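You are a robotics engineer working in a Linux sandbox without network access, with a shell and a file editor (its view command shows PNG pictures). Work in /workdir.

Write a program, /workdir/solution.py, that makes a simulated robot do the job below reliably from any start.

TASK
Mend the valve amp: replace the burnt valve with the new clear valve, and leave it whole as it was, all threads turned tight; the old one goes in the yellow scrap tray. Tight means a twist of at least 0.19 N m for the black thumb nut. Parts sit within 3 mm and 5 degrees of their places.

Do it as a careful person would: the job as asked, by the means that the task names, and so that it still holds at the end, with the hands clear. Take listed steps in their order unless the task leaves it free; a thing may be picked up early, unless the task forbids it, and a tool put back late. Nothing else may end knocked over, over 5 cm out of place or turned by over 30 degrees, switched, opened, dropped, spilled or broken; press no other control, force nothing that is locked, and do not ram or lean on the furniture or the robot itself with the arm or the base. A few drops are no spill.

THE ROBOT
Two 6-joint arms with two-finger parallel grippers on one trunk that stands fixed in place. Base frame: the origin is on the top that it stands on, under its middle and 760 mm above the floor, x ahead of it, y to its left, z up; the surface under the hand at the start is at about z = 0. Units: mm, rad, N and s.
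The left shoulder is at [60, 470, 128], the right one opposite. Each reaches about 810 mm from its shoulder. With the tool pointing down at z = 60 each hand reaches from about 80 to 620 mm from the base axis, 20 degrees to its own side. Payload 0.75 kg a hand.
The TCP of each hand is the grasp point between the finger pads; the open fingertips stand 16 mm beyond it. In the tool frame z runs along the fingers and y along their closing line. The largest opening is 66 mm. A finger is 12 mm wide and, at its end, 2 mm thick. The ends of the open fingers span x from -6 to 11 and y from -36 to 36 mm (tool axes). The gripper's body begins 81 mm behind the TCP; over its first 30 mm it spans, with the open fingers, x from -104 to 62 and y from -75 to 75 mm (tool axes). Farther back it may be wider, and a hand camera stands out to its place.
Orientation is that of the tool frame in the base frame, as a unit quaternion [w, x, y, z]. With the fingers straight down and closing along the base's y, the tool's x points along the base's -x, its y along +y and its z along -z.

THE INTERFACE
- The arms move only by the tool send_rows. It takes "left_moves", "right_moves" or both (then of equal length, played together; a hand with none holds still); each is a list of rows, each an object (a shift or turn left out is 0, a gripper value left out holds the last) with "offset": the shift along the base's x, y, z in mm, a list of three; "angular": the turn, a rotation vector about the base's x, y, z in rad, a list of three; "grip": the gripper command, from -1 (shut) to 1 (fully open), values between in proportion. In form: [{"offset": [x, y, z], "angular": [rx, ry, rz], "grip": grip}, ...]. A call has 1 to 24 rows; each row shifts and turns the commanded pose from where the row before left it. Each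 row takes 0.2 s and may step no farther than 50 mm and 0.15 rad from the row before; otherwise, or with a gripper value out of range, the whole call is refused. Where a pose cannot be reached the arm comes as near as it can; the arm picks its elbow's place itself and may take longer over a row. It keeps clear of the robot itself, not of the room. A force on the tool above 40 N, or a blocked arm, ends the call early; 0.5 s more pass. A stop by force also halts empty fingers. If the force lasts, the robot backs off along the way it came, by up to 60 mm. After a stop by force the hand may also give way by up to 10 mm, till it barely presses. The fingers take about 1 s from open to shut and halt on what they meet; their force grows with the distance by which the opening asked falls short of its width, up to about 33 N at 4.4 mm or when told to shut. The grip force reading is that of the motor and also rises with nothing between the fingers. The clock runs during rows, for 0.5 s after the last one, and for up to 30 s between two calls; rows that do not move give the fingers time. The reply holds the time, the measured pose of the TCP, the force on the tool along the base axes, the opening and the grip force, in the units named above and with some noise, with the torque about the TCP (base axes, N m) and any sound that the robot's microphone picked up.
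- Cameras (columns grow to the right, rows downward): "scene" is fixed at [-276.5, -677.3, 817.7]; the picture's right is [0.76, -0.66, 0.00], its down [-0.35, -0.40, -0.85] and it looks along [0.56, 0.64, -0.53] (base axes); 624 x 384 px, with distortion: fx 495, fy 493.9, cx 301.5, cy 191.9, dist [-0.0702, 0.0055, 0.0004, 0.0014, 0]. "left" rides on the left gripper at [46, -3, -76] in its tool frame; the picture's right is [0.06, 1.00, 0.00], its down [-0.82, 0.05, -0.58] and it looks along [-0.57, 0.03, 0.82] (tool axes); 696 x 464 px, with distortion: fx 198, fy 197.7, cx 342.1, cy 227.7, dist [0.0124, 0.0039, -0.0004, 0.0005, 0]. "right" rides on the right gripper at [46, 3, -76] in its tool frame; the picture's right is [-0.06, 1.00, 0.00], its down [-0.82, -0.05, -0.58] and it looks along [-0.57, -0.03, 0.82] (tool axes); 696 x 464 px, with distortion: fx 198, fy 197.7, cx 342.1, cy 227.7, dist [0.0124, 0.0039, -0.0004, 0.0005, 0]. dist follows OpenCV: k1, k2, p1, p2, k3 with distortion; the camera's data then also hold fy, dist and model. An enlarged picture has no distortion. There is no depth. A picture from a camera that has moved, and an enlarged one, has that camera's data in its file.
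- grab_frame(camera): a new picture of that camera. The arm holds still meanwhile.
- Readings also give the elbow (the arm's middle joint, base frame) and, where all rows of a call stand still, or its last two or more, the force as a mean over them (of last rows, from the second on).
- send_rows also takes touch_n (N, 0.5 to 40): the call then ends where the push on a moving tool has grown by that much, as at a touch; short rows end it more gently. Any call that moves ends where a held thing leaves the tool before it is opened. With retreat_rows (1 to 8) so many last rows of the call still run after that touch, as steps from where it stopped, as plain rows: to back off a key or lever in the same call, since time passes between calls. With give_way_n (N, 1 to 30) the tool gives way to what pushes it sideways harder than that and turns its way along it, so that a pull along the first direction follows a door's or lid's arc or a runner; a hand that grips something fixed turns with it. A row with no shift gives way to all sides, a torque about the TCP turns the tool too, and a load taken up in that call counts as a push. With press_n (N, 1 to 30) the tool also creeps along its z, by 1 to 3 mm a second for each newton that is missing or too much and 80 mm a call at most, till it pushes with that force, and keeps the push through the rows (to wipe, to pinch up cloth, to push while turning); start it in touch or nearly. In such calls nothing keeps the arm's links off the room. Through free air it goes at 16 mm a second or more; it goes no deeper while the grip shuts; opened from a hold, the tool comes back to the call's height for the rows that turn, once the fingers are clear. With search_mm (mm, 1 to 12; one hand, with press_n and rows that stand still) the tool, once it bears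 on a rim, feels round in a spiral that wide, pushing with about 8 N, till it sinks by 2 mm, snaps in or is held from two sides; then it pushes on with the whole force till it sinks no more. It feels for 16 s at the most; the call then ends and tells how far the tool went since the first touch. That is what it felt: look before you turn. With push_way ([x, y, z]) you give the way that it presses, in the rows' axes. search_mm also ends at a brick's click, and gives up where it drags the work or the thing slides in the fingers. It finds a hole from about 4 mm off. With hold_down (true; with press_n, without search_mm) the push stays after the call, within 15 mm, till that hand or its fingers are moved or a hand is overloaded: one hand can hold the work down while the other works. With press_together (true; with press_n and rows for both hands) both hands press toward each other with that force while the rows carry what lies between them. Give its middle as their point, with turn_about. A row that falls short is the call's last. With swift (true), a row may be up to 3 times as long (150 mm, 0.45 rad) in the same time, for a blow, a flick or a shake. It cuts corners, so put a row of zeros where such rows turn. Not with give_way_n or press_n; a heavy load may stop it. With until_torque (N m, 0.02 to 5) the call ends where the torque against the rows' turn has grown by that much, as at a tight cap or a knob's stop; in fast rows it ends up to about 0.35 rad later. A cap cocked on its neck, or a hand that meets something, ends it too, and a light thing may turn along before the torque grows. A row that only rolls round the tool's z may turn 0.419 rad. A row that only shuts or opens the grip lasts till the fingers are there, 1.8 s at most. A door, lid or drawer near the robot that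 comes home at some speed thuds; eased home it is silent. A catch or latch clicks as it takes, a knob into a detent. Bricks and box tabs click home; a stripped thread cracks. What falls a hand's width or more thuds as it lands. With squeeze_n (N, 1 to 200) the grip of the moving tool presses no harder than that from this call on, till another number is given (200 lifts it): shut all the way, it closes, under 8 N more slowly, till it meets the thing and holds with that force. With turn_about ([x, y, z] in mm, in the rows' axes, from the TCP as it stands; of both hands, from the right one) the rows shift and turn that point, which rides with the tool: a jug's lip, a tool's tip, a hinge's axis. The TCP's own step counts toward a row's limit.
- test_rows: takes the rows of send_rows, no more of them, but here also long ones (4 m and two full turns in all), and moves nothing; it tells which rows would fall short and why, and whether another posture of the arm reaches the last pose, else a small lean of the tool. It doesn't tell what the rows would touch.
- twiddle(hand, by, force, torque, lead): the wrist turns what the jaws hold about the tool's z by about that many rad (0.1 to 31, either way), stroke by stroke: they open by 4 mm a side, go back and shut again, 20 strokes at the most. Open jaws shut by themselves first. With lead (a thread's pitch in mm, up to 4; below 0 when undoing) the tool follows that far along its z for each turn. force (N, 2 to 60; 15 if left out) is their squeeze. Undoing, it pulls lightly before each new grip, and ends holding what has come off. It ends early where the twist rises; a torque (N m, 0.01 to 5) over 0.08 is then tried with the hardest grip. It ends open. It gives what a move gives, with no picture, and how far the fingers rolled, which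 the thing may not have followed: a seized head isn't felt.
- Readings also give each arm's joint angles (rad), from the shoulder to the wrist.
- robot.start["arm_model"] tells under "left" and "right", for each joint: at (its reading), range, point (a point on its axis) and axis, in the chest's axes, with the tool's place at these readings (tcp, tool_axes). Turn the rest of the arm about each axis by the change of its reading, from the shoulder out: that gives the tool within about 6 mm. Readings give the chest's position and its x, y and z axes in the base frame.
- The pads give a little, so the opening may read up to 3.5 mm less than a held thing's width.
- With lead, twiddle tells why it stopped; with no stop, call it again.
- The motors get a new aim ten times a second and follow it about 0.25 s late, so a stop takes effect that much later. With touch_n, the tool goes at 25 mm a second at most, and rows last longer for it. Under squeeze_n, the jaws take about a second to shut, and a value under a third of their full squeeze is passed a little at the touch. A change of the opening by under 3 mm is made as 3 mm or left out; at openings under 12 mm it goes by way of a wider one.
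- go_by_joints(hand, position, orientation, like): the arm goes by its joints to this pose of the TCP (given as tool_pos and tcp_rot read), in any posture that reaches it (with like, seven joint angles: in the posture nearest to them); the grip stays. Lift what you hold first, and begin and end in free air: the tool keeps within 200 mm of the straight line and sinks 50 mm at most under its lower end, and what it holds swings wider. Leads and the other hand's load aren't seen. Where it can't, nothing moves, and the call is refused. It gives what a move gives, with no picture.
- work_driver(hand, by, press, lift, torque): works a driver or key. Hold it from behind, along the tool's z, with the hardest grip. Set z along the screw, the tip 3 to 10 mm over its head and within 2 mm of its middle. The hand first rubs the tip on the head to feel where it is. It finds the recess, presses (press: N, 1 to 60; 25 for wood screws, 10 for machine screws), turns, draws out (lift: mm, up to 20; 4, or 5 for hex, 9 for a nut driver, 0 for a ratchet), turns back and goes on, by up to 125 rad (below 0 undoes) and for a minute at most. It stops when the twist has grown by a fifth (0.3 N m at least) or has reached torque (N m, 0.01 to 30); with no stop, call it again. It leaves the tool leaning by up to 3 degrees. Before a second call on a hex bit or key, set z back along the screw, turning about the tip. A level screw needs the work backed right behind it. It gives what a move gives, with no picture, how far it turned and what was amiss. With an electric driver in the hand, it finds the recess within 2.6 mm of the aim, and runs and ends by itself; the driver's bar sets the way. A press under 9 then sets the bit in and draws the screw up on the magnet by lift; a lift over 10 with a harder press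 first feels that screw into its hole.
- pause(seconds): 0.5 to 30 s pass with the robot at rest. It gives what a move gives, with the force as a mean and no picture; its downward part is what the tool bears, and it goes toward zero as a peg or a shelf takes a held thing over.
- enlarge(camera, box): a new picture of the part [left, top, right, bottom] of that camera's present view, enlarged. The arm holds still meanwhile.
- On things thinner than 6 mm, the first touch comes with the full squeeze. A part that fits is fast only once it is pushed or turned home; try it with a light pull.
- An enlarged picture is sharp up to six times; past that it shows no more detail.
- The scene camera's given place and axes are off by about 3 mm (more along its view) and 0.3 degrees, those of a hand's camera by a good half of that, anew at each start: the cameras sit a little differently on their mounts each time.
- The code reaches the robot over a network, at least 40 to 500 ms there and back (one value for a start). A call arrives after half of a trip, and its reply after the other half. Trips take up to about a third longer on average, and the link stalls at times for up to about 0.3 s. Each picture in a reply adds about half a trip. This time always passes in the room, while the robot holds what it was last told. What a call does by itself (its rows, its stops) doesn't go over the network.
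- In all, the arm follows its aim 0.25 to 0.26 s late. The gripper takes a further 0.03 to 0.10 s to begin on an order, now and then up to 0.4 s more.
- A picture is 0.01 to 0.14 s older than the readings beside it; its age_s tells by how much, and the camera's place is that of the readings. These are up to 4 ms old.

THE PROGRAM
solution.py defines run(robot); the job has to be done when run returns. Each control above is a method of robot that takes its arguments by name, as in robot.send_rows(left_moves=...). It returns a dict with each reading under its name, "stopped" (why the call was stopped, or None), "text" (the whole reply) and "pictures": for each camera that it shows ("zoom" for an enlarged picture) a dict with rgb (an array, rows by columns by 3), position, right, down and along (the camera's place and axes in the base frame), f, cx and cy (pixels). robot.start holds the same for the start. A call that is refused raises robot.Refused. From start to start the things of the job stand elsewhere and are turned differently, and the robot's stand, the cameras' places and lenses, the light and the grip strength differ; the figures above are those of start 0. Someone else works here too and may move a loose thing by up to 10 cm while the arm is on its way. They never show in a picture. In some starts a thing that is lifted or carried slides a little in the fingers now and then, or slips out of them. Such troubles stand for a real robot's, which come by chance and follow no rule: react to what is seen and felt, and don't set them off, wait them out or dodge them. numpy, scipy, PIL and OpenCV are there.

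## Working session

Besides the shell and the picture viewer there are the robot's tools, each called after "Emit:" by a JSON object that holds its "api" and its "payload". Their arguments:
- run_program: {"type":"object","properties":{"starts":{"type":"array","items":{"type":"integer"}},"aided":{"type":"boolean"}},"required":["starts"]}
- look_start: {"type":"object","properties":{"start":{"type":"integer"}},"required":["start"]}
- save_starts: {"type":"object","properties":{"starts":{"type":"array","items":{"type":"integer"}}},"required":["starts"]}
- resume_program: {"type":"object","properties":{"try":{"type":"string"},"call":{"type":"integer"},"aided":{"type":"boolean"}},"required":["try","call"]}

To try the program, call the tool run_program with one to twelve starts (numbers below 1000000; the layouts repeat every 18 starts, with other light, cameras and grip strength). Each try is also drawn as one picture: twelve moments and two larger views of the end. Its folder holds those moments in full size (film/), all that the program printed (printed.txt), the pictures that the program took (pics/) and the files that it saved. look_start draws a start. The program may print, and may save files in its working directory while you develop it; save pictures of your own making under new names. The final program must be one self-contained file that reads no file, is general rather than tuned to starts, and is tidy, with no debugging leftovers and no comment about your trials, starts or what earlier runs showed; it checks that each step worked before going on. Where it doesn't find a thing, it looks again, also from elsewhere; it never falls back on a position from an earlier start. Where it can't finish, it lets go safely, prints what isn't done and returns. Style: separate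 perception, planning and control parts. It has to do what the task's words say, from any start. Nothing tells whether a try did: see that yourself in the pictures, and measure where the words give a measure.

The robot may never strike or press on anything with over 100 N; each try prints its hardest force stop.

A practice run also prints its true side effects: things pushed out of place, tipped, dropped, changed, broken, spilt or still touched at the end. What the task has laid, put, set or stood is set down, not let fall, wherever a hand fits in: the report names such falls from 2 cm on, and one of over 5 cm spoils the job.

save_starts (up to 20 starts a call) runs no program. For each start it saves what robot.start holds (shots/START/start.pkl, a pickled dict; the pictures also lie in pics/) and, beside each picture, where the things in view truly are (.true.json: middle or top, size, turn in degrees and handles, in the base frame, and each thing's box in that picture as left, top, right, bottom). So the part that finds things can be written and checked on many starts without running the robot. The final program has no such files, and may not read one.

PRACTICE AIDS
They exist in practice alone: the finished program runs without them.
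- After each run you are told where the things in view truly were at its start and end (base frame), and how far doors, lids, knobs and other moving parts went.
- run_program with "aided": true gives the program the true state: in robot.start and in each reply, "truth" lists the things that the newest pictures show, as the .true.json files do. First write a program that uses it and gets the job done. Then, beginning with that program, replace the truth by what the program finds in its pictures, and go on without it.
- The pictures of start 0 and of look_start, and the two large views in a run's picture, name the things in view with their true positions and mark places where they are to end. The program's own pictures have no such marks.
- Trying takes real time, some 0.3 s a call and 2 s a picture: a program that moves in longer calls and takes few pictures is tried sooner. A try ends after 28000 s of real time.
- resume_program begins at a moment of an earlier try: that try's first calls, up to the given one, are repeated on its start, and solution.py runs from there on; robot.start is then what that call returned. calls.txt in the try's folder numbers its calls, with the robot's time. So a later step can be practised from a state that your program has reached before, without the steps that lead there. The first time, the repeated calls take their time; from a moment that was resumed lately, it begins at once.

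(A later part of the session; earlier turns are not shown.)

```bash
cd /workdir && cat src/p3_search.py
```

```text
class Plan:
    """A level slice of the room around a point, as one picture shows it."""

    def __init__(self, picture, camera, centre, reach, cell, blocked=None):
        steps = np.arange(-reach, reach + 0.1, cell)
        self.cell, self.points = cell, centre + np.stack(np.meshgrid(steps, steps, [0.0]), -1)[:, :, 0]
        seen = apply(inverse(camera @ picture.lens), self.points)
        self.pixels = picture.project(seen).astype(np.float32)
        self.valid = picture.shows(seen, 0)
        if blocked:
            self.valid[self.valid.copy()] = ~blocked(self.points[self.valid])

    def of(self, image):
        values = cv2.remap(image.astype(np.float32), self.pixels[..., 0], self.pixels[..., 1], cv2.INTER_LINEAR)
        return values * self.valid

    def within(self, pose, half):
        return np.all(abs(apply(inverse(pose), self.points)[..., :2]) < half, axis=-1)

    def find(self, values, half, band, count=1):
        """The best places for a rectangle (or a disc, given one radius) high in value, with a low band round it."""
        size = int((norm(half) + band) / self.cell)
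        grid = np.stack(np.meshgrid(*[np.arange(-size, size + 1) * self.cell] * 2), -1)
        yaws = np.arange(0, np.pi, 3 * DEG) if len(half) == 2 else [0.0]
        scores = []
        for yaw in yaws:
            local = abs(grid @ rot((0, 0, yaw))[:2, :2]) if len(half) == 2 else norm(grid, axis=-1, keepdims=True)
            outside = (local - half).max(-1)
            kernel = ((outside < 0) * 2.0 - (outside < band)) / (outside < 0).sum()
            scores.append(cv2.filter2D(values.astype(np.float32), -1, kernel, borderType=cv2.BORDER_CONSTANT))
        turns, best = np.argmax(scores, axis=0), np.max(scores, axis=0)
        places = []
        for _ in range(count):
            at = np.unravel_index(np.argmax(best), best.shape)
            places.append((float(best[at]), upright(self.points[at], yaws[turns[at]])))
            best[norm(self.points - self.points[at], axis=-1) < 1.7 * max(half)] = -np.inf
        return places


def by_score(rated):
    """The items of (score, item) pairs, best first."""
    return [item for _, item in sorted(rated, key=lambda pair: -pair[0])]


def find_mats(picture, camera, blocked=None):
    """The scores and poses, up to a half turn, of what looks like a blue mat with something red on it."""
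    plan, over = (Plan(picture, camera, (300, 0, MAT_HEIGHT + z), 750, 6, blocked) for z in (0, CHASSIS_HEIGHT))
    red = over.of(picture.mask("red"))
    return [(score, pose) for score, pose in plan.find(plan.of(picture.mask("blue")), MAT_HALF, 60, 3)
            if score > 0.08 and red[over.within(pose, np.subtract(MAT_HALF, 20))].mean() > 0.02]


class Sign:
    """How a loose part shows from above: as a patch of a colour, so far over its support.

    The part has one of the given poses on that patch, shifted by up to reach. It counts as found
    where the given share of its outline lies on edges, in a picture with the given zoom.
    """

    def __init__(self, colour, half, height, poses, reach, doubt, share, zoom=3.0):
        self.colour, self.half, self.height = colour, half, height
        self.poses, self.reach, self.doubt, self.share, self.zoom = poses, reach, doubt, share, zoom


def lying(length, yaw=0.0, slope=0.0):
    """The pose of a round part that lies with its middle at the origin, or with one end propped up from there."""
    middle = upright((0, 0, 0.45 * length * abs(slope)), yaw)
    return middle @ frame(rot((0, slope - np.pi / 2, 0))) @ shift(z=-length / 2)


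FALLEN_NUTS = [shift(z=-8.0), *(raised(lying(NUT_HEIGHT, yaw * DEG), NUT_RADIUS - 8.0) for yaw in range(0, 360, 15))]
FALLEN_VALVES = [lying(VALVE_HEIGHT, yaw * DEG, slope * DEG) @ shift(z=18)
                 for yaw in range(0, 360, 8) for slope in (-22, 0, 22, 42)]
SIGNS = {
    "nut": Sign("dark", (NUT_RADIUS + 3,), 8.0, FALLEN_NUTS, 7.5, spread(2.5, 3, 4), 0.66, 5.5),
    "guard": Sign("grey", GUARD_HALF, GUARD_DEPTH, [shift()], 6, spread(4, 6, 8, 4), 0.68),
    "valve": Sign("dark", (VALVE_RADIUS + 3,), VALVE_RADIUS, FALLEN_VALVES, 21, (5, 2, 3, 4 * DEG, 10 * DEG, 0), 0.54),
}


class Bench(World):
    """The world of this job: a board with the amp, a spare valve and the scrap tray on it."""

    GRIP_PLAY = np.array([0.4, 0, 1.0, 0, 0.6 * DEG, 0])

    def __init__(self, chain, mount):
        super().__init__(chain, mount)
        self.board, self.amp = self.add("board", BOARD), self.add("amp", AMP)
        self.guard, self.tray = self.add("guard", GUARD), self.add("tray", TRAY)
        self.nuts = [self.add("thumb nut", NUT) for _ in STUDS]
        self.valves = [self.add("fitted valve", VALVE) for _ in SOCKETS]
        self.spare = self.add("new valve", CLEAR_VALVE)
        self.taken_from = None

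    @property
    def held(self):
        return next((body for body in self.parts if body.parent is self.hand), None)

    def take(self, body):
        """From now on the part goes with the hand, midway between the fingers."""
        self.taken_from, seat = (body.parent, self.pose(body, body.parent)), self.pose(body, self.hand)
        seat[1, 3] = seat[1, 2] * (seat[:3, 2] @ seat[:3, 3])
        self.put(body, self.hand, seat, spread(0.2, 0.5, 0.4, 0.5 * (body is self.guard)))

    def lose(self, body):
        """Gives a part up for lost. What is left of its estimate is the place where it last rested."""
        body.last_seen = self.middle(body)
        rest = self.taken_from if body is self.held else (body.parent, self.pose(body, body.parent))
        self.put(body, *rest, spread(0, 0))
        body.located = False

    def lies(self, body):
        return tilt_of(self.pose(body)) > 45 * DEG

    def on_rim(self, body):
        return body.kind == "nut" and body is not self.held and self.lies(body)

    def middle(self, body, on=None):
        return apply(self.pose(body, on), {"valve": VALVE_MIDDLE, "nut": NUT_HEIGHT / 2}.get(body.kind, 0) * UP)

    def offset(self, body, seat):
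        """How far a part lies beside and over a seat on the amp, and by how much it is turned from it."""
        pose = inverse(seat) @ self.pose(body, self.amp)
        turn = norm(rotvec(pose[:3, :3])) if body is self.guard else tilt_of(pose)
        return norm(pose[:2, 3]), pose[2, 3], turn

    def sits(self, body, seat, height=11.0):
        """Whether a part is on a seat of the amp, or at most so far over it."""
        beside, over, turn = self.offset(body, seat)
        return body is not self.held and beside < 4 and over < height and turn < 10 * DEG

    def in_tray(self, body):
        middle = self.middle(body, self.tray)
        return body is not self.held and np.all(abs(middle[:2]) < np.subtract(TRAY_HALF, 15)) and middle[2] < 28

    def blocked(self, picture, by_parts=False):
        """A test for the points that the fingers hide in the present view, and the parts too if asked."""
        layout = self.layout(self.state)
        if by_parts:
            return lambda points: Fit(self, picture).hidden(points, layout, margin=2.0)
        return lambda points: self.behind_fingers(apply(inverse(layout[self.camera][0]), points))

    def plan(self, picture, centre, reach, cell, by_parts=False):
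        return Plan(picture, self.pose(self.camera), centre, reach, cell, self.blocked(picture, by_parts))

    def calibrate(self, picture):
        """Takes the camera's true place on the hand from where a picture shows the empty fingers."""
        fit = FingerFit(self, picture).track()
        if fit.shows(self.hand, 0.6):
            fit.accept()

    def update(self, picture):
        """Follows all located parts in a new picture."""
        for body in (self.board, self.amp):
            self.loosen(body, spread(0.15, 0, 0, 0.03))
        if self.guard.parent is self.amp:
            self.loosen(self.guard, spread(0.6, 0, 0, 0.25))
        if self.held:
            play = twist_map(inverse(self.held.seat)) * self.GRIP_PLAY
            self.cov[self.held.slot, self.held.slot] += play @ play.T
        fit = self.check_slide(self.check_hand(Fit(self, picture).track()))
        fit.accept()
        if self.guard.located and self.guard.parent is not self.amp:
            self.count_slots(picture)
        return fit

    def check_hand(self, fit):
        """The fit, or a clearly better one that has the hand farther off its expected place."""
        before, (count, share) = self.snapshot(), fit.agreement(self.board, self.amp)
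        if count > 40 and share < 0.6:
            self.loosen(self.hand, 5 * self.HAND_ERROR)
            freer = Fit(self, fit.picture).track()
            if freer.agreement(self.board, self.amp)[1] > 0.75:
                return freer
            self.restore(before)
        return fit

    def check_slide(self, fit):
        """The fit, or a clearly better one that has the held part slid along the fingers."""
        before, body = self.snapshot(), self.held
        if body and not fit.shows(body, 0.8):
            seat, doubt = self.pose(body, self.hand), spread(0.2, 1.5, 0.4, 0.5 * (body is self.guard))
            guesses = [[(body, self.hand, raised(seat, way), doubt)] for way in (-3, 2, 5, 8)]
            share, slid = fit.agreement(body)[1], self.choose(fit.picture, guesses, [body])
            if slid.shows(body, share + 0.12):
                return slid
            self.restore(before)
        return fit

    def count_slots(self, picture):
        """The guard also fits a picture when it is placed whole slots off; this moves it to where it fits best."""
        seat, rated = self.guard.seat, []
        for slots in range(-3, 4):
            self.guard.seat, fit = seat @ shift(y=slots * SLOT_PITCH), Fit(self, picture)
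            fit.match(2)
            rated.append((fit.score(self.guard) + 5 * (slots == 0), self.guard.seat))
        self.guard.seat = by_score(rated)[0]

    def choose(self, picture, guesses, judged):
        """Tries each guess, a list of arguments for put, and keeps the one that fits the picture best."""
        before, trials = self.snapshot(), []
        for guess in guesses:
            self.restore(before)
            for placing in guess:
                self.put(*placing)
            fit = Fit(self, picture).track()
            trials.append((fit.score(*judged), (fit, self.snapshot())))
        fit, best = by_score(trials)[0]
        self.restore(best)
        return fit

    def mats(self, picture):
        return by_score(find_mats(picture, self.pose(self.camera), self.blocked(picture)))

    def find_amp(self, picture, mat):
        """The pose of the red chassis on or at this mat, up to a half turn, or None."""
        plan = self.plan(picture, mat[:3, 3] + CHASSIS_HEIGHT * UP, 420, 3)
        red = plan.of(picture.mask("red")) * plan.within(mat, np.add(MAT_HALF, 30))
        score, pose = plan.find(red, CHASSIS_HALF, 25)[0]
        return raised(pose, -CHASSIS_HEIGHT) if score > 0.08 else None

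    def untouched(self):
        """The placings of all parts as they are before the repair."""
        return [(self.guard, self.amp, shift(*GUARD_AT, GUARD_HEIGHT), spread(0.5, 0.05, 0.05, 0.25)),
                (self.spare, self.board, shift(*BLOCK_AT, BLOCK_HEIGHT), spread(0.5, 0.1)),
                *((nut, self.amp, shift(*at, GUARD_HEIGHT), spread(0.1, 0.1)) for nut, at in zip(self.nuts, STUDS)),
                *((valve, self.amp, shift(*at, SOCKET_HEIGHT), spread(0.1, 0.2, 0.3))
                  for valve, at in zip(self.valves, SOCKETS))]

    def discover(self, picture):
        """Locates the board and the amp in a view from above. True if they are seen beyond doubt."""
        if not self.held:
            self.calibrate(picture)
        if self.amp.located:
            fit = Fit(self, picture).track()
            if fit.shows(BOARD[0], 0.65) and fit.shows(AMP[0], 0.65):
                fit.accept()
                return True
        parts = [] if self.amp.located else self.untouched()
        turns = [upright((0, 0, 0), yaw) for yaw in (0, np.pi)]
        for mat in self.mats(picture):
            amp, before = self.find_amp(picture, mat), self.snapshot()
            if amp is None:
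                continue
            guesses = [[(self.board, None, mat @ first, spread(30, 2, 0.1, 4)),
                        (self.amp, self.board, inverse(mat @ first) @ amp @ second, spread(12, 0.1, 0.03, 3)), *parts]
                       for first in turns for second in turns]
            fit = self.choose(picture, guesses, self.bodies)
            if fit.shows(self.board, 0.65) and fit.shows(self.amp) and (not parts or fit.shows(self.guard, 0.6)):
                fit.accept()
                return True
            self.restore(before)
        return False

    def on_board(self, pose):
        """A pose at the mat's height as a seat on the board, lowered to the table where it is beside the mat."""
        seat = inverse(self.pose(self.board)) @ pose
        return seat if np.all(abs(seat[:2, 3]) < np.add(MAT_HALF, 5)) else raised(seat, -MAT_HEIGHT)

    def tray_colour(self, picture, plan):
        """Where a plan has the tray's colour. Off the mat, only a pure yellow tells it from wood."""
        pale = picture.mask("warm") | picture.mask("glaring") & ~picture.mask("blue")
        return np.where(plan.within(self.pose(self.board), MAT_HALF), plan.of(pale), plan.of(picture.mask("yellow")))

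    def find_tray(self, picture):
        """Locates the tray, if most of it is in view."""
        self.tray.located, board = False, self.pose(self.board)
        plan = self.plan(picture, board[:3, 3] + 15 * UP, 440, 3.5, by_parts=True)
        yellow = self.tray_colour(picture, plan) * plan.within(board, np.add(MAT_HALF, 130))
        score, pose = plan.find(yellow + 0.5 * ~plan.valid, TRAY_HALF, 20)[0]
        if score > 0.47:
            self.put(self.tray, self.board, self.on_board(raised(pose, -15)), spread(0, 0))
        return self.tray.located

    def tray_floor(self, picture):
        """The shares of the tray's floor, as far as it is in view, that are yellow and that something dark covers."""
        tray = self.pose(self.tray)
        plan = self.plan(picture, tray[:3, 3] + (TRAY_HEIGHT + 3) * UP, 70, 2, by_parts=True)
        floor = plan.within(tray, np.subtract(TRAY_HALF, 6)) & plan.valid
        if not floor.any():
            return 0.0, 0.0
        light = plan.of(picture.rgb.max(-1))[floor]
        return self.tray_colour(picture, plan)[floor].mean(), np.mean(light < 0.35 * np.percentile(light, 70))

    def supports(self, body):
        """The level tops that a loose part may lie on, each with its half size."""
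        tops = [(self.board, shift(-60), np.add(MAT_HALF, (90, 150))),
                (self.amp, shift(z=CHASSIS_HEIGHT), CHASSIS_HALF), (self.guard, shift(), GUARD_HALF)]
        if body is self.guard:
            tops = [tops[0], (self.amp, shift(z=GUARD_HEIGHT - GUARD_DEPTH), np.add(CHASSIS_HALF, 30))]
        return [(top, self.pose(top) @ at, half) for top, at, half in tops if top.located and top is not self.held]

    def patches(self, body, picture):
        """The patches of a picture that are likeliest to be a lost part, as poses on the board."""
        sign, rated = SIGNS[body.kind], []
        mask, hidden = picture.mask(sign.colour), self.blocked(picture, by_parts=True)
        for top, surface, half in self.supports(body):
            plan = self.plan(picture, surface[:3, 3] + sign.height * UP, max(half) + max(sign.half) + 20, 2.5)
            for score, patch in plan.find(plan.of(mask), sign.half, 6, 40):
                point = patch[:3, 3]
                if score > 0.15 and np.all(abs(apply(inverse(surface), point)[:2]) < half) and not hidden(point[None]):
                    seat = self.on_board(patch) if top is self.board else inverse(self.pose(self.board)) @ patch
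                    rated.append((score - norm((point - body.last_seen)[:2]) / 1000, seat))
        return by_score(rated)[:4]

    def recognise(self, body, patch, picture):
        """Locates a lost part, if a close picture shows it at this patch. On other parts, a nut can only lie flat."""
        sign, before, rated = SIGNS[body.kind], self.snapshot(), []
        for pose in sign.poses[:1] if body.kind == "nut" and patch[2, 3] > sign.height + 5 else sign.poses:
            self.put(body, self.board, patch @ pose, sign.doubt)
            contrast, way = Fit(self, picture).slide(body, sign.reach)
            rated.append((contrast, shift(*way @ self.pose(self.board)[:3, :3]) @ body.seat))
        self.restore(before)
        return self.confirm([(body, self.board, seat, sign.doubt) for seat in by_score(rated)[:3]], picture, sign.share)

    def recall(self, body, picture):
        """Locates a lost part, if a close picture shows it where it last rested."""
        return self.confirm([(body, body.parent, body.seat, spread(2, 2, 2, 2 * (body is self.guard)))], picture, 0.58)

    def confirm(self, placings, picture, share):
        body, before = placings[0][0], self.snapshot()
        fit = self.choose(picture, [[placing] for placing in placings], [body])
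        mixed_up = body.kind == "valve" and self.lies(body) and self.sooty(picture, body) == (body is self.spare)
        if fit.shows(body, share) and fit.agreement(body)[0] > 40 and not mixed_up:
            fit.accept()
        else:
            self.restore(before)
        return body.located

    def light_on(self, picture, body, points):
        """The logarithm of the brightness at a grid of points on a part."""
        pose = inverse(self.pose(self.camera) @ picture.lens) @ self.pose(body)
        return CUES["light"](picture.colours(picture.project(apply(pose, points))))

    def gloss(self, picture, valve):
        """How strongly the top of a valve mirrors the room: a good valve's does, a burnt one's is dull."""
        dome = [lathe([(radius, VALVE_HEIGHT - 0.03 * radius ** 2)]) for radius in np.arange(3, 12.1, 0.5)]
        light = self.light_on(picture, valve, dome)
        return float(np.mean(abs(light[2:] - light[:-2])) + np.mean(abs(light - np.roll(light, 1, axis=1))))

    def sooty(self, picture, valve):
        """Whether a lying valve is much darker at its waist than at its top, as a burnt one is."""
        light = self.light_on(picture, valve, [[(13, y, z + d) for y in range(-6, 7) for d in range(-4, 5)]
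                                               for z in (32, 56)])
        waist, top = np.median(light, axis=1)
        return waist < top - 0.45
```

```bash
cd /workdir && cat src/p4_planning.py src/p5_control.py
```

```text
# ======================================================================================
# Planning
# ======================================================================================

class Hold:
    """How a kind of part is held: the TCP's height on it, its width there, the opening before, the squeeze.

    The part reaches from depth under its own origin to top over it.
    """

    def __init__(self, height, width, opening, squeeze, depth, top, yaws):
        self.height, self.width, self.opening, self.squeeze = height, width, opening, squeeze
        self.depth, self.yaws = depth, np.radians(yaws)
        self.hover = top + FINGER_REACH - height + 25


NUT_HOLD = Hold(19.0, 2 * NUT_RADIUS - 1, 40, 22, 0.0, NUT_HEIGHT, range(0, 360, 15))
GUARD_HOLD = Hold(5.0, 2 * GUARD_HALF[0], 66, 28, GUARD_DEPTH, 0.0, (-90, 90))
VALVE_HOLD = Hold(52.0, 2 * GLASS_RADIUS - 1, 46, 200, PIN_LENGTH, VALVE_HEIGHT, range(0, 360, 15))
POKE = Hold(19.0, 0, 0, 22, 0.0, NUT_HEIGHT, range(90, 271, 15))
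HOLDS = {"nut": NUT_HOLD, "guard": GUARD_HOLD, "valve": VALVE_HOLD}


def hand_distance(points, opening):
    """How far each point (tool frame) lies from the fingers, their crossbar, the camera and the bracket opposite."""
    x, y, z = points[:, 0], abs(points[:, 1]), points[:, 2]
    back = FINGER_REACH - z
    finger = np.max([-back, opening / 2 - y, 0.9 * (y - opening / 2 - np.minimum(3 + 0.45 * back, 25)),
                     0.95 * (abs(x) - np.minimum(7 + 0.33 * back, 29))], axis=0)
    crossbar = np.max([z + 78, abs(x) - 36, y - 76], axis=0)
    camera = np.max([z + 60, abs(x - 50) - 20, y - 14], axis=0)
    bracket = np.max([z + 85, abs(x + 70) - 39, y - 28], axis=0)
    return np.min([finger, crossbar, camera, bracket], axis=0)


def room_for(poses, points, hold):
    """The least distance between these points and the hand at these poses, when it is open for a hold."""
    return min(hand_distance(apply(inverse(pose), points), hold.opening).min() for pose in poses)


def fingertips_at(height, yaw, lean):
    """A tool pose with the fingertips just past the z axis, and their lower corners at this height."""
    tips = 3.5 * np.sin(lean) * heading_way(yaw) + (height + 6 * abs(np.sin(lean))) * UP
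    return pointing_down(tips, yaw, lean) @ shift(z=-FINGER_REACH)


class Planner:
    """Chooses grasps, parking places and ways that the arm can reach and that keep the hand clear."""

    ROOM = 12.0
    LEANS = [np.radians(leans) for leans in ([0], [-18, 18], [-27, 27], [-36, 36])]

    def __init__(self, bench):
        self.bench, self.chain = bench, bench.chain

    def bearing(self, point):
        """The heading from the shoulder to a point."""
        x, y = point[:2] - self.chain.shoulder[:2]
        return np.arctan2(y, x)

    def wrist_turn(self, pose):
        return abs(wrap(yaw_of(pose) - self.bearing(pose[:3, 3])))

    def joints(self, pose):
        """The joint readings for a pose that the arm reaches with some height to spare, or None."""
        joints = self.bench.joints_for(pose, self.chain.zero)
        if joints is None:
            return None
        joints[5] = wrap(joints[5])
        spare = self.bench.joints_for(raised(pose, 12), joints)
        return joints if self.chain.allows(joints) and self.chain.allows(spare) else None

    def workable(self, pose):
        """Whether the arm gets well over a pose, with its wrist bent enough to make fine moves."""
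        joints = self.joints(raised(pose, 30))
        return joints is not None and joints[4] > 0.55

    def within_reach(self, pose):
        """The pose, leaning outward as little as it takes for the arm to reach it."""
        axis = np.cross(heading_way(self.bearing(pose[:3, 3])), UP)
        for lean in np.radians(range(0, 51, 3)):
            leaning = moved(pose, np.r_[0, 0, 0, axis * lean])
            if self.joints(leaning) is not None:
                return leaning
        raise Trouble("a place is out of the arm's reach")

    def obstacles(self, *ignored):
        layout = self.bench.layout(self.bench.state)
        return np.vstack([apply(layout[body][0], solid.skin) for body in self.bench.parts
                          if body not in ignored and body.parent is not self.bench.hand
                          for solid in body.solids if solid.planes is not None])

    def fence(self):
        """Points to keep off: the arm's own foot, and beyond the board's far side, where other things may stand."""
        board, foot = self.bench.pose(self.bench.board), self.chain.shoulder[:2]
        far = np.sign(board[:2, 0] @ (board[:2, 3] - foot)) * (MAT_HALF[0] + 50)
        return np.vstack([lathe([(130, 20), (130, 50), (100, 50), (70, 80), (70, 110), (70, 130)], foot),
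                          apply(board, [(far, y, z) for y in range(-300, 301, 15) for z in (60, 110, 160)])])

    def hold(self, body):
        return POKE if self.bench.on_rim(body) else HOLDS[body.kind]

    def pokes(self, nut):
        """Sets of poses for the shut fingers before a nut on its rim, first those that push it toward free room."""
        others = cKDTree(apply(inverse(self.bench.pose(nut)), self.obstacles(nut)))
        sides = [inverse(lying(NUT_HEIGHT, yaw)) for yaw in (0, np.pi)]
        sets = [[side @ shift(-20) @ fingertips_at(2, yaw, lean) for yaw in POKE.yaws for lean in leans]
                for side in by_score((others.query(apply(side, (25, 0, 0)))[0], side) for side in sides)
                for leans in self.LEANS]
        return [[pose for pose in poses if room_for([pose], NUT[0].skin, POKE) > 1] for poses in sets]

    def grips(self, body):
        """Sets of hand poses on a part, the preferred one first. A fallen new valve is best taken aslant."""
        hold = self.hold(body)
        if hold is POKE:
            return self.pokes(body)
        if body.kind == "nut":
            return [[fingertips_at(hold.height - FINGER_REACH, yaw, lean) for yaw in hold.yaws for lean in leans]
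                    for leans in self.LEANS]
        if self.bench.lies(body):
            manners = [([50], [0])] * (body is self.bench.spare) + [([70, 110], [0]), ([50, 70, 110], [-20, 0, 20])]
            return [[upright((0, 0, height), roll * DEG) @ pointing_down((9 if roll else 6, 0, 0), 0, -slant * DEG)
                     for slant in slants for roll in rolls for height in (40, 52)] for slants, rolls in manners]
        return [[pointing_down((0, 0, hold.height), yaw) for yaw in hold.yaws]]

    def best(self, choices, obstacles, body):
        """Of (choice, hand poses) pairs, the choice that is reachable and roomy, with little wrist turn.

        Also gives the room that is left round the hand as it comes down to these poses, open for this part.
        """
        points, rated = np.vstack([obstacles, self.fence()]), []
        for choice, poses in choices:
            descent = [raised(pose, height) for pose in poses for height in np.arange(0, max(111 - pose[2, 3], 1), 20)]
            room = min(self.ROOM, room_for(descent, points, self.hold(body)))
            rated.append((room - max(map(self.wrist_turn, poses)), (choice, poses, room)))
        for choice, poses, room in by_score(rated):
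            if all(map(self.workable, poses)):
                return choice, room
        return None, -np.inf

    def grip(self, body, *goals):
        """The hand's pose on a part for taking it, from above, from where it lies to these poses; or None."""
        places, obstacles, options = [self.bench.pose(body), *goals], self.obstacles(body), []
        for grips in self.grips(body):
            options.append(self.best([(grip, [place @ grip for place in places]) for grip in grips], obstacles, body))
            if options[-1][1] > 2.5:
                break
        grip, room = max(options, key=lambda option: option[1])
        return grip if room > 0 else None

    def carrying(self, body, support, seat):
        """The hand's pose that puts the held part at this pose on a support."""
        return self.bench.pose(support) @ seat @ self.bench.pose(self.bench.hand, body)

    def turned(self, body, support, seat, obstacles, *later):
        """A seat for the held part, turned about the vertical as suits the present grip and any later ones best.

        Also gives the room that it leaves the hand.
        """
        middle, base = apply(seat, self.bench.middle(body, body)), self.bench.pose(support)
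        grips, yaws = [self.bench.pose(self.bench.hand, body), *later], HOLDS[body.kind].yaws
        seats = [upright(middle, yaw) @ shift(*-middle) @ seat for yaw in yaws - yaws[0]]
        return self.best([(each, [base @ each @ grip for grip in grips]) for each in seats], obstacles, body)

    def seat(self, body, support, seat):
        seat, room = self.turned(body, support, seat, self.obstacles(body))
        if room < 0:
            raise Trouble(f"the hand can't get the {body.name} to its place")
        return seat

    def rest(self, body):
        """How the held part rests on level ground at the origin: if it lies, then with the fingers level."""
        if not self.bench.lies(body):
            return shift(z=HOLDS[body.kind].depth)
        roll = wrap(yaw_of(self.bench.pose(self.bench.hand, body)), np.pi)
        return shift(z=VALVE_RADIUS) @ lying(2 * VALVE_MIDDLE) @ upright((0, 0, 0), -roll)

    def parking(self, body):
        """A free seat on the mat for the held part: the guard's next to the amp, others far from it."""
        bench, hold = self.bench, HOLDS[body.kind]
        board, amp = bench.pose(bench.board), bench.pose(bench.amp, bench.board)[:3, 3]
        shoulder, obstacles = apply(inverse(board), self.chain.shoulder), self.obstacles(body)
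        others, skin = cKDTree(obstacles[:, :2]), np.vstack([solid.skin for solid in body.solids])
        rows = np.arange(25 - MAT_HALF[1], MAT_HALF[1] - 24.9, 5)
        if body is bench.guard:
            seats = [upright((0, y, hold.depth), np.pi / 2) for y in sorted(rows, key=lambda y: abs(y - amp[1]))]
            seats.append(upright((0, np.sign(shoulder[1]) * (MAT_HALF[1] + 45), hold.depth - MAT_HEIGHT), np.pi / 2))
        else:
            rest = self.rest(body)
            seats = [shift(x, y) @ rest for x in np.arange(-60, 61, 5) for y in rows[::-3]]
            seats.sort(key=lambda seat: 0.1 * norm(seat[:3, 3] - shoulder) - abs(seat[1, 3] - amp[1]))
        later = self.grips(body)[0][:1] if bench.lies(body) else []
        for least in (self.ROOM, self.ROOM / 2, 2):
            for seat in seats:
                free = others.query(apply(board @ seat, skin)[:, :2])[0].min()
                if norm(seat[:2, 3] - shoulder[:2]) > 180 and free > least + 3:
                    seat, room = self.turned(body, bench.board, seat, obstacles, *later)
                    if room >= least and self.wrist_turn(self.carrying(body, bench.board, seat)) < 1.3:
                        return seat
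        raise Trouble(f"there is no free place for the {body.name}")

    def laying(self, valve, place):
        """The hand's poses that stand a held valve's foot beyond a place and then let the valve swing down on it."""
        length = norm(apply(self.bench.pose(valve, self.bench.hand), (0, 0, -PIN_LENGTH)))
        points, rated = self.obstacles(valve, self.bench.tray), []
        for lean in np.radians([20, 30, 40, 50]):
            for turn in np.radians(range(-60, 61, 15)):
                yaw = self.bearing(place) + turn
                foot = place + 36 * heading_way(yaw)
                poses = [pointing_down(foot + length * (np.cos(t) * UP - np.sin(t) * heading_way(yaw))
                                       + 2 * np.sin(t) * UP, yaw, lean) for t in np.linspace(lean, 72 * DEG, 12)]
                rated.append((min(room_for(poses, points, VALVE_HOLD), self.ROOM) / 2 - abs(turn) - 3 * lean, poses))
        for poses in by_score(rated):
            if all(self.joints(pose) is not None for pose in (raised(poses[0], 50), poses[-1])):
                return poses
        raise Trouble("the place for the valve is out of the arm's reach")

    def transit_height(self):
        hold = HOLDS[self.bench.held.kind] if self.bench.held else None
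        return MAT_HEIGHT + STUD_HEIGHT + 25 + (hold.height + hold.depth if hold else FINGER_REACH)

    def over(self, pose):
        return raised(pose, max(self.transit_height() - pose[2, 3], 0))

    def way(self, *corners):
        """Poses along straight lines through the corners, closer where they sink; they may lean to stay in reach."""
        poses = []
        for start, end in zip(corners, corners[1:]):
            step = gap(start, end)
            count = int(np.ceil(max(norm(step[:3]) / 32, -step[2] / 20, norm(step[3:]) / 0.12, 0.01)))
            poses += [self.within_reach(moved(start, step * k / count)) for k in range(1, count + 1)]
        return poses

    def view(self, point, height, along=None, ahead=0.0):
        """A pose at this height from which the camera sees the point clear of the fingers, or None.

        The picture's width runs along the y axis of the pose along, if one is given. The line of sight
        runs the given angle ahead of the tool's axis.
        """
        yaw = self.bearing(point)
        if along is not None:
            yaw += wrap(yaw_of(along) - yaw, np.pi)
        for lean in np.radians(range(0, 51, 5)):
            pose = pointing_down((0, 0, 0), yaw, lean)
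            eye = apply(pose, self.bench.camera.seat[:3, 3])
            sight = np.tan(lean + ahead) * heading_way(yaw) - UP
            pose[:3, 3] = point - sight * (height + eye[2] - point[2]) - eye
            if self.joints(pose) is not None:
                return pose
        return None

    def views(self, points, *manner):
        return (view for view in (self.view(point, *manner) for point in points) if view is not None)

    def overviews(self, mat):
        """Views of a whole mat from high above."""
        return self.views([apply(mat, (0, y, 0)) for y in (0, 70, -70)], 330, mat, 9 * DEG)

    def sweep(self):
        """Views of the room before the arm."""
        x, y, _ = self.chain.shoulder
        return self.views([np.array([x + 220, y * share, 0]) for share in (0.5, 0, 1)], 330, np.eye(4), 9 * DEG)

    def search_views(self, body):
        """Views that cover the board and its surroundings, beginning where a part was last seen."""
        board = self.bench.pose(self.bench.board)
        grid = [(x, y, 0) for x in (-150, -50, 50) for y in (-270, -135, 0, 135, 270)]
        first = np.clip(apply(inverse(board), body.last_seen), grid[0], grid[-1])
        grid.sort(key=lambda point: norm(point - first))
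        return self.views(apply(board, [first, *grid]), 290, board, 6 * DEG)


# ======================================================================================
# Control
# ======================================================================================

class Friction:
    """Learns how far each joint comes to rest off its order: its sag, plus its play in the way that it last went."""

    PLAY = np.array([4.5, 11.0, 9.0, 2.5, 2.5, 3.0]) * 1e-3
    SCATTER = np.array([2.0, 3.0, 3.0, 1.5, 1.5, 1.5]) * 1e-3
    CHANGE = np.array([0.005, 0.04, 0.03, 0.005, 0.02, 0.005])
    BOUNDS = (-0.035, 0.0), (0.025, 0.02)

    def __init__(self):
        self.state = np.column_stack([np.zeros(6), self.PLAY])
        self.cov = np.array([np.diag([0.015, 0.3 * play]) ** 2 for play in self.PLAY])

    def lag(self, way):
        return self.state[:, 0] + way * self.state[:, 1]

    def explains(self, lag, way):
        return lag is not None and abs(lag - self.lag(way)).max() < 0.06

    def learn(self, lag, way, distance):
        for joint, (state, cov) in enumerate(zip(self.state, self.cov)):
            cov += np.diag([7e-4 + self.CHANGE[joint] * distance, self.PLAY[joint] * (0.02 + 0.2 * distance)]) ** 2
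            if way[joint]:
                row = np.array([1, way[joint]])
                gain = cov @ row / (row @ cov @ row + self.SCATTER[joint] ** 2)
                state[:] = np.clip(state + gain * (lag[joint] - row @ state), *self.BOUNDS)
                cov -= np.outer(gain, row @ cov)


class Arm:
    """Moves one hand to true poses, by way of the bench's estimate of the reading errors.

    The big joints stick and slip, so the last millimetres are made sideways by the wrist alone,
    and up and down by the shoulder alone.
    """

    SHOULDER, WRIST = [1], [3, 4, 5]
    STIFFNESS = np.array([120, 250, 260, np.inf, np.inf, np.inf])
    WRIST_RANGE = 2.85
    CONTACT = 18.0

    def __init__(self, robot, side):
        self.robot, self.side, self.chain = robot, side, Chain(robot.start, side)
        self.command = self.read_pose(robot.start)
        self.whole = Picture(robot.start["pictures"][side])
        self.bench = Bench(self.chain, inverse(self.command) @ self.whole.pose)
        self.friction, self.trim, self.shut = Friction(), np.zeros(6), False
        self.take(robot.start)
        self.bench.calibrate(self.whole)

    def read_pose(self, reply):
        return quaternion_frame(reply[self.side + "_tcp_rot"], reply[self.side + "_tool_pos"])

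    def take(self, reply):
        rough = np.array(reply[self.side + "_joint angles"])[self.chain.live]
        joints = self.chain.solve(self.read_pose(reply), rough)
        self.reply, self.opening = reply, reply[self.side + "_opening"]
        self.bench.follow(rough if joints is None else joints, self.opening)

    @property
    def joints(self):
        return self.bench.joints

    @property
    def pose(self):
        return self.bench.pose(self.bench.hand)

    @property
    def twist(self):
        """The torque against a roll that tightens, friction included."""
        return -self.command[:3, 2] @ self.reply[self.side + "_torque"]

    @property
    def push(self):
        return self.reply[self.side + "_wrist_force"][2]

    def heard(self, sound):
        return sound in str(self.reply.get("heard", ""))

    def call(self, control, **arguments):
        try:
            return getattr(self.robot, control)(**arguments)
        except self.robot.Refused as refusal:
            raise Trouble(f"the robot refused a call ({refusal})") from refusal

    def sync(self):
        """Orders the present pose outright, so that the order is known exactly. Needs free air."""
        pose, posture = self.chain.forward(self.joints)[0], list(self.reply[self.side + "_joint angles"])
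        self.take(self.call("go_by_joints", hand=self.side, position=pose[:3, 3].tolist(),
                            orientation=quaternion_of(pose).tolist(), like=posture))
        self.command = pose

    def lag(self):
        orders = self.chain.solve(self.command, self.joints)
        return None if orders is None else orders - self.joints

    def rows_to(self, orders, least=1):
        rows, last = [], self.command
        for joints in orders:
            pose = self.chain.forward(joints)[0]
            step, last = gap(last, pose), pose
            count = int(np.ceil(max(norm(step[:3]) / 48, norm(step[3:]) / 0.145, least)))
            rows += [{"offset": (step[:3] / count).tolist(), "angular": (step[3:] / count).tolist()}] * count
        return rows

    def send(self, rows, **options):
        """Plays the rows; True if they ran to their end."""
        for first in range(0, len(rows), 24):
            batch = rows[first:first + 24]
            self.take(self.call("send_rows", **{self.side + "_moves": batch}, **options))
            if self.reply["stopped"]:
                self.command = self.read_pose(self.reply)
                return False
            for row in batch:
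                self.command = moved(self.command, np.r_[row.get("offset", (0, 0, 0)), row.get("angular", (0, 0, 0))])
        return True

    def drive(self, path, free=True):
        """Goes through these joint readings. A free move must meet nothing; its miss teaches the joints' friction."""
        before, anchor, way, orders = self.joints, self.joints, np.zeros(6), []
        for joints in path:
            if not self.chain.allows(joints):
                raise Trouble("a pose is out of the arm's reach")
            going = abs(joints - anchor) > 8e-4
            way, anchor = np.where(going, np.sign(joints - anchor), way), np.where(going, joints, anchor)
            orders.append(joints + self.friction.lag(way))
        self.trim = np.zeros(6)
        arrived = self.send(self.rows_to(orders, 2 / len(orders)))
        if free:
            if not arrived or self.push > self.CONTACT or not self.friction.explains(self.lag(), way):
                raise Trouble("the hand was held up on its way")
            self.friction.learn(self.lag(), way, norm((self.joints - before)[:3]))

    def joints_for(self, pose, near=None):
        joints = self.bench.joints_for(pose, self.joints if near is None else near)
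        if joints is None:
            raise Trouble("a pose is out of the arm's reach")
        return joints

    def follow(self, poses, free=True):
        path = [self.joints]
        for pose in poses:
            path.append(self.joints_for(pose, path[-1]))
        self.drive(path[1:], free)

    def glide(self, goal, step, free=True):
        """Goes straight to the goal, by this many mm a row."""
        start = self.pose
        way = gap(start, goal)
        count = int(np.ceil(max(norm(way[:3]) / step, norm(way[3:]) / 0.1, 1)))
        self.follow([moved(start, way * k / count) for k in range(1, count + 1)], free)

    def fine_steps(self, goal, tip):
        """The turns of shoulder and of wrist that bring a tool point to its place, and how far each moves it."""
        pose, twists = self.chain.forward(self.joints)
        twists[:3] += np.cross(twists[3:].T, apply(pose, tip)).T
        task, used = twists[[0, 1, 2, 5]] * np.c_[[1, 1, 1, 60]], self.SHOULDER + self.WRIST
        step = np.zeros(6)
        step[used] = np.linalg.solve(task[:, used], task @ (self.joints_for(goal) - self.joints))
        shoulder = step * np.isin(range(6), self.SHOULDER)
        return shoulder, norm(task @ shoulder), step - shoulder, norm(task @ (step - shoulder))

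    def settle(self, goal, tolerance, tip=(0, 0, 0), above=0.0):
        """Brings a tool point to its place at the goal, or so far above it that the shoulder alone takes it there."""
        shoulder, _, _, _ = self.fine_steps(goal, tip)
        lift = self.fine_steps(raised(goal, above), tip)[0] - shoulder
        for _ in range(3):
            shoulder, _, wrist, _ = self.fine_steps(goal, tip)
            rest = self.joints_for(goal) - self.joints - shoulder - wrist
            if norm(rest[[0, 2]]) < 0.009:
                break
            self.drive([self.joints + shoulder + wrist + rest + lift])
        for _ in range(5):
            shoulder, _, wrist, beside = self.fine_steps(goal, tip)
            high = abs(self.pose[2, 3] - goal[2, 3] - above) > 1 + above / 5
            if beside < tolerance and not high:
                break
            self.drive([self.joints + wrist + high * (shoulder + lift)])

    def sink(self, depth):
        """Lowers the hand slowly by the shoulder alone."""
        shoulder = self.fine_steps(raised(self.pose, -depth), (0, 0, 0))[0]
        shares = np.linspace(0, 1, 2 + int(depth / 1.5))[1:]
        self.drive([self.joints + shoulder * share for share in shares], free=False)

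    def bear(self, line, force):
        """Pushes down with this force (pulls up with a negative one) while keeping to the line of a pose."""
        joints = self.joints_for(raised(line, self.pose[2, 3] - line[2, 3]))
        self.trim = (self.trim + 0.8 * (joints - self.joints)) if force else np.zeros(6)
        give = self.chain.torques(joints, -force * UP) / self.STIFFNESS
        return self.send(self.rows_to([joints + self.friction.lag(0) + self.trim + give], 2))

    def relax(self):
        """Takes all push off the hand where it is."""
        return self.bear(self.pose, 0)

    def rise(self, height, **options):
        """Shifts straight up, or down, by plain rows, which need no exact knowledge of the order."""
        count = int(np.ceil(abs(height) / 10))
        return self.send([{"offset": [0.0, 0.0, float(height / count)]}] * count, **options) if count else True

    def roll(self, angle, step=0.41, **options):
        """Rolls about the tool's axis, positive to tighten."""
        count = int(np.ceil(abs(angle) / step))
        return self.send([{"angular": (self.command[:3, 2] * angle / count).tolist()}] * count, **options)

    def roll_to(self, wrist, **options):
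        return abs(self.joints[5] - wrist) < 0.02 or self.roll(self.joints[5] - wrist, **options)

    def grip(self, opening, **options):
        self.shut = opening == 0
        return self.send([{"grip": float(np.clip(opening / 33 - 1, -1, 1))}], **options)

    def picture(self):
        self.whole = Picture(self.call("grab_frame", camera=self.side)["pictures"][self.side])
        return self.whole

    def close_up(self, point, zoom=3.0):
        """An enlarged picture round a point of the view, of which a whole picture has just been taken."""
        half = self.whole.size / zoom / 2
        pixel = self.whole.project(apply(inverse(self.bench.pose(self.bench.camera)), point))
        centre = np.clip(pixel, half, self.whole.size - half)
        box = [int(v) for v in (*(centre - half), *(centre + half))]
        picture = Picture(self.call("enlarge", camera=self.side, box=box)["pictures"]["zoom"])
        picture.lens = frame(self.whole.pose[:3, :3].T @ picture.pose[:3, :3])
        return picture
```

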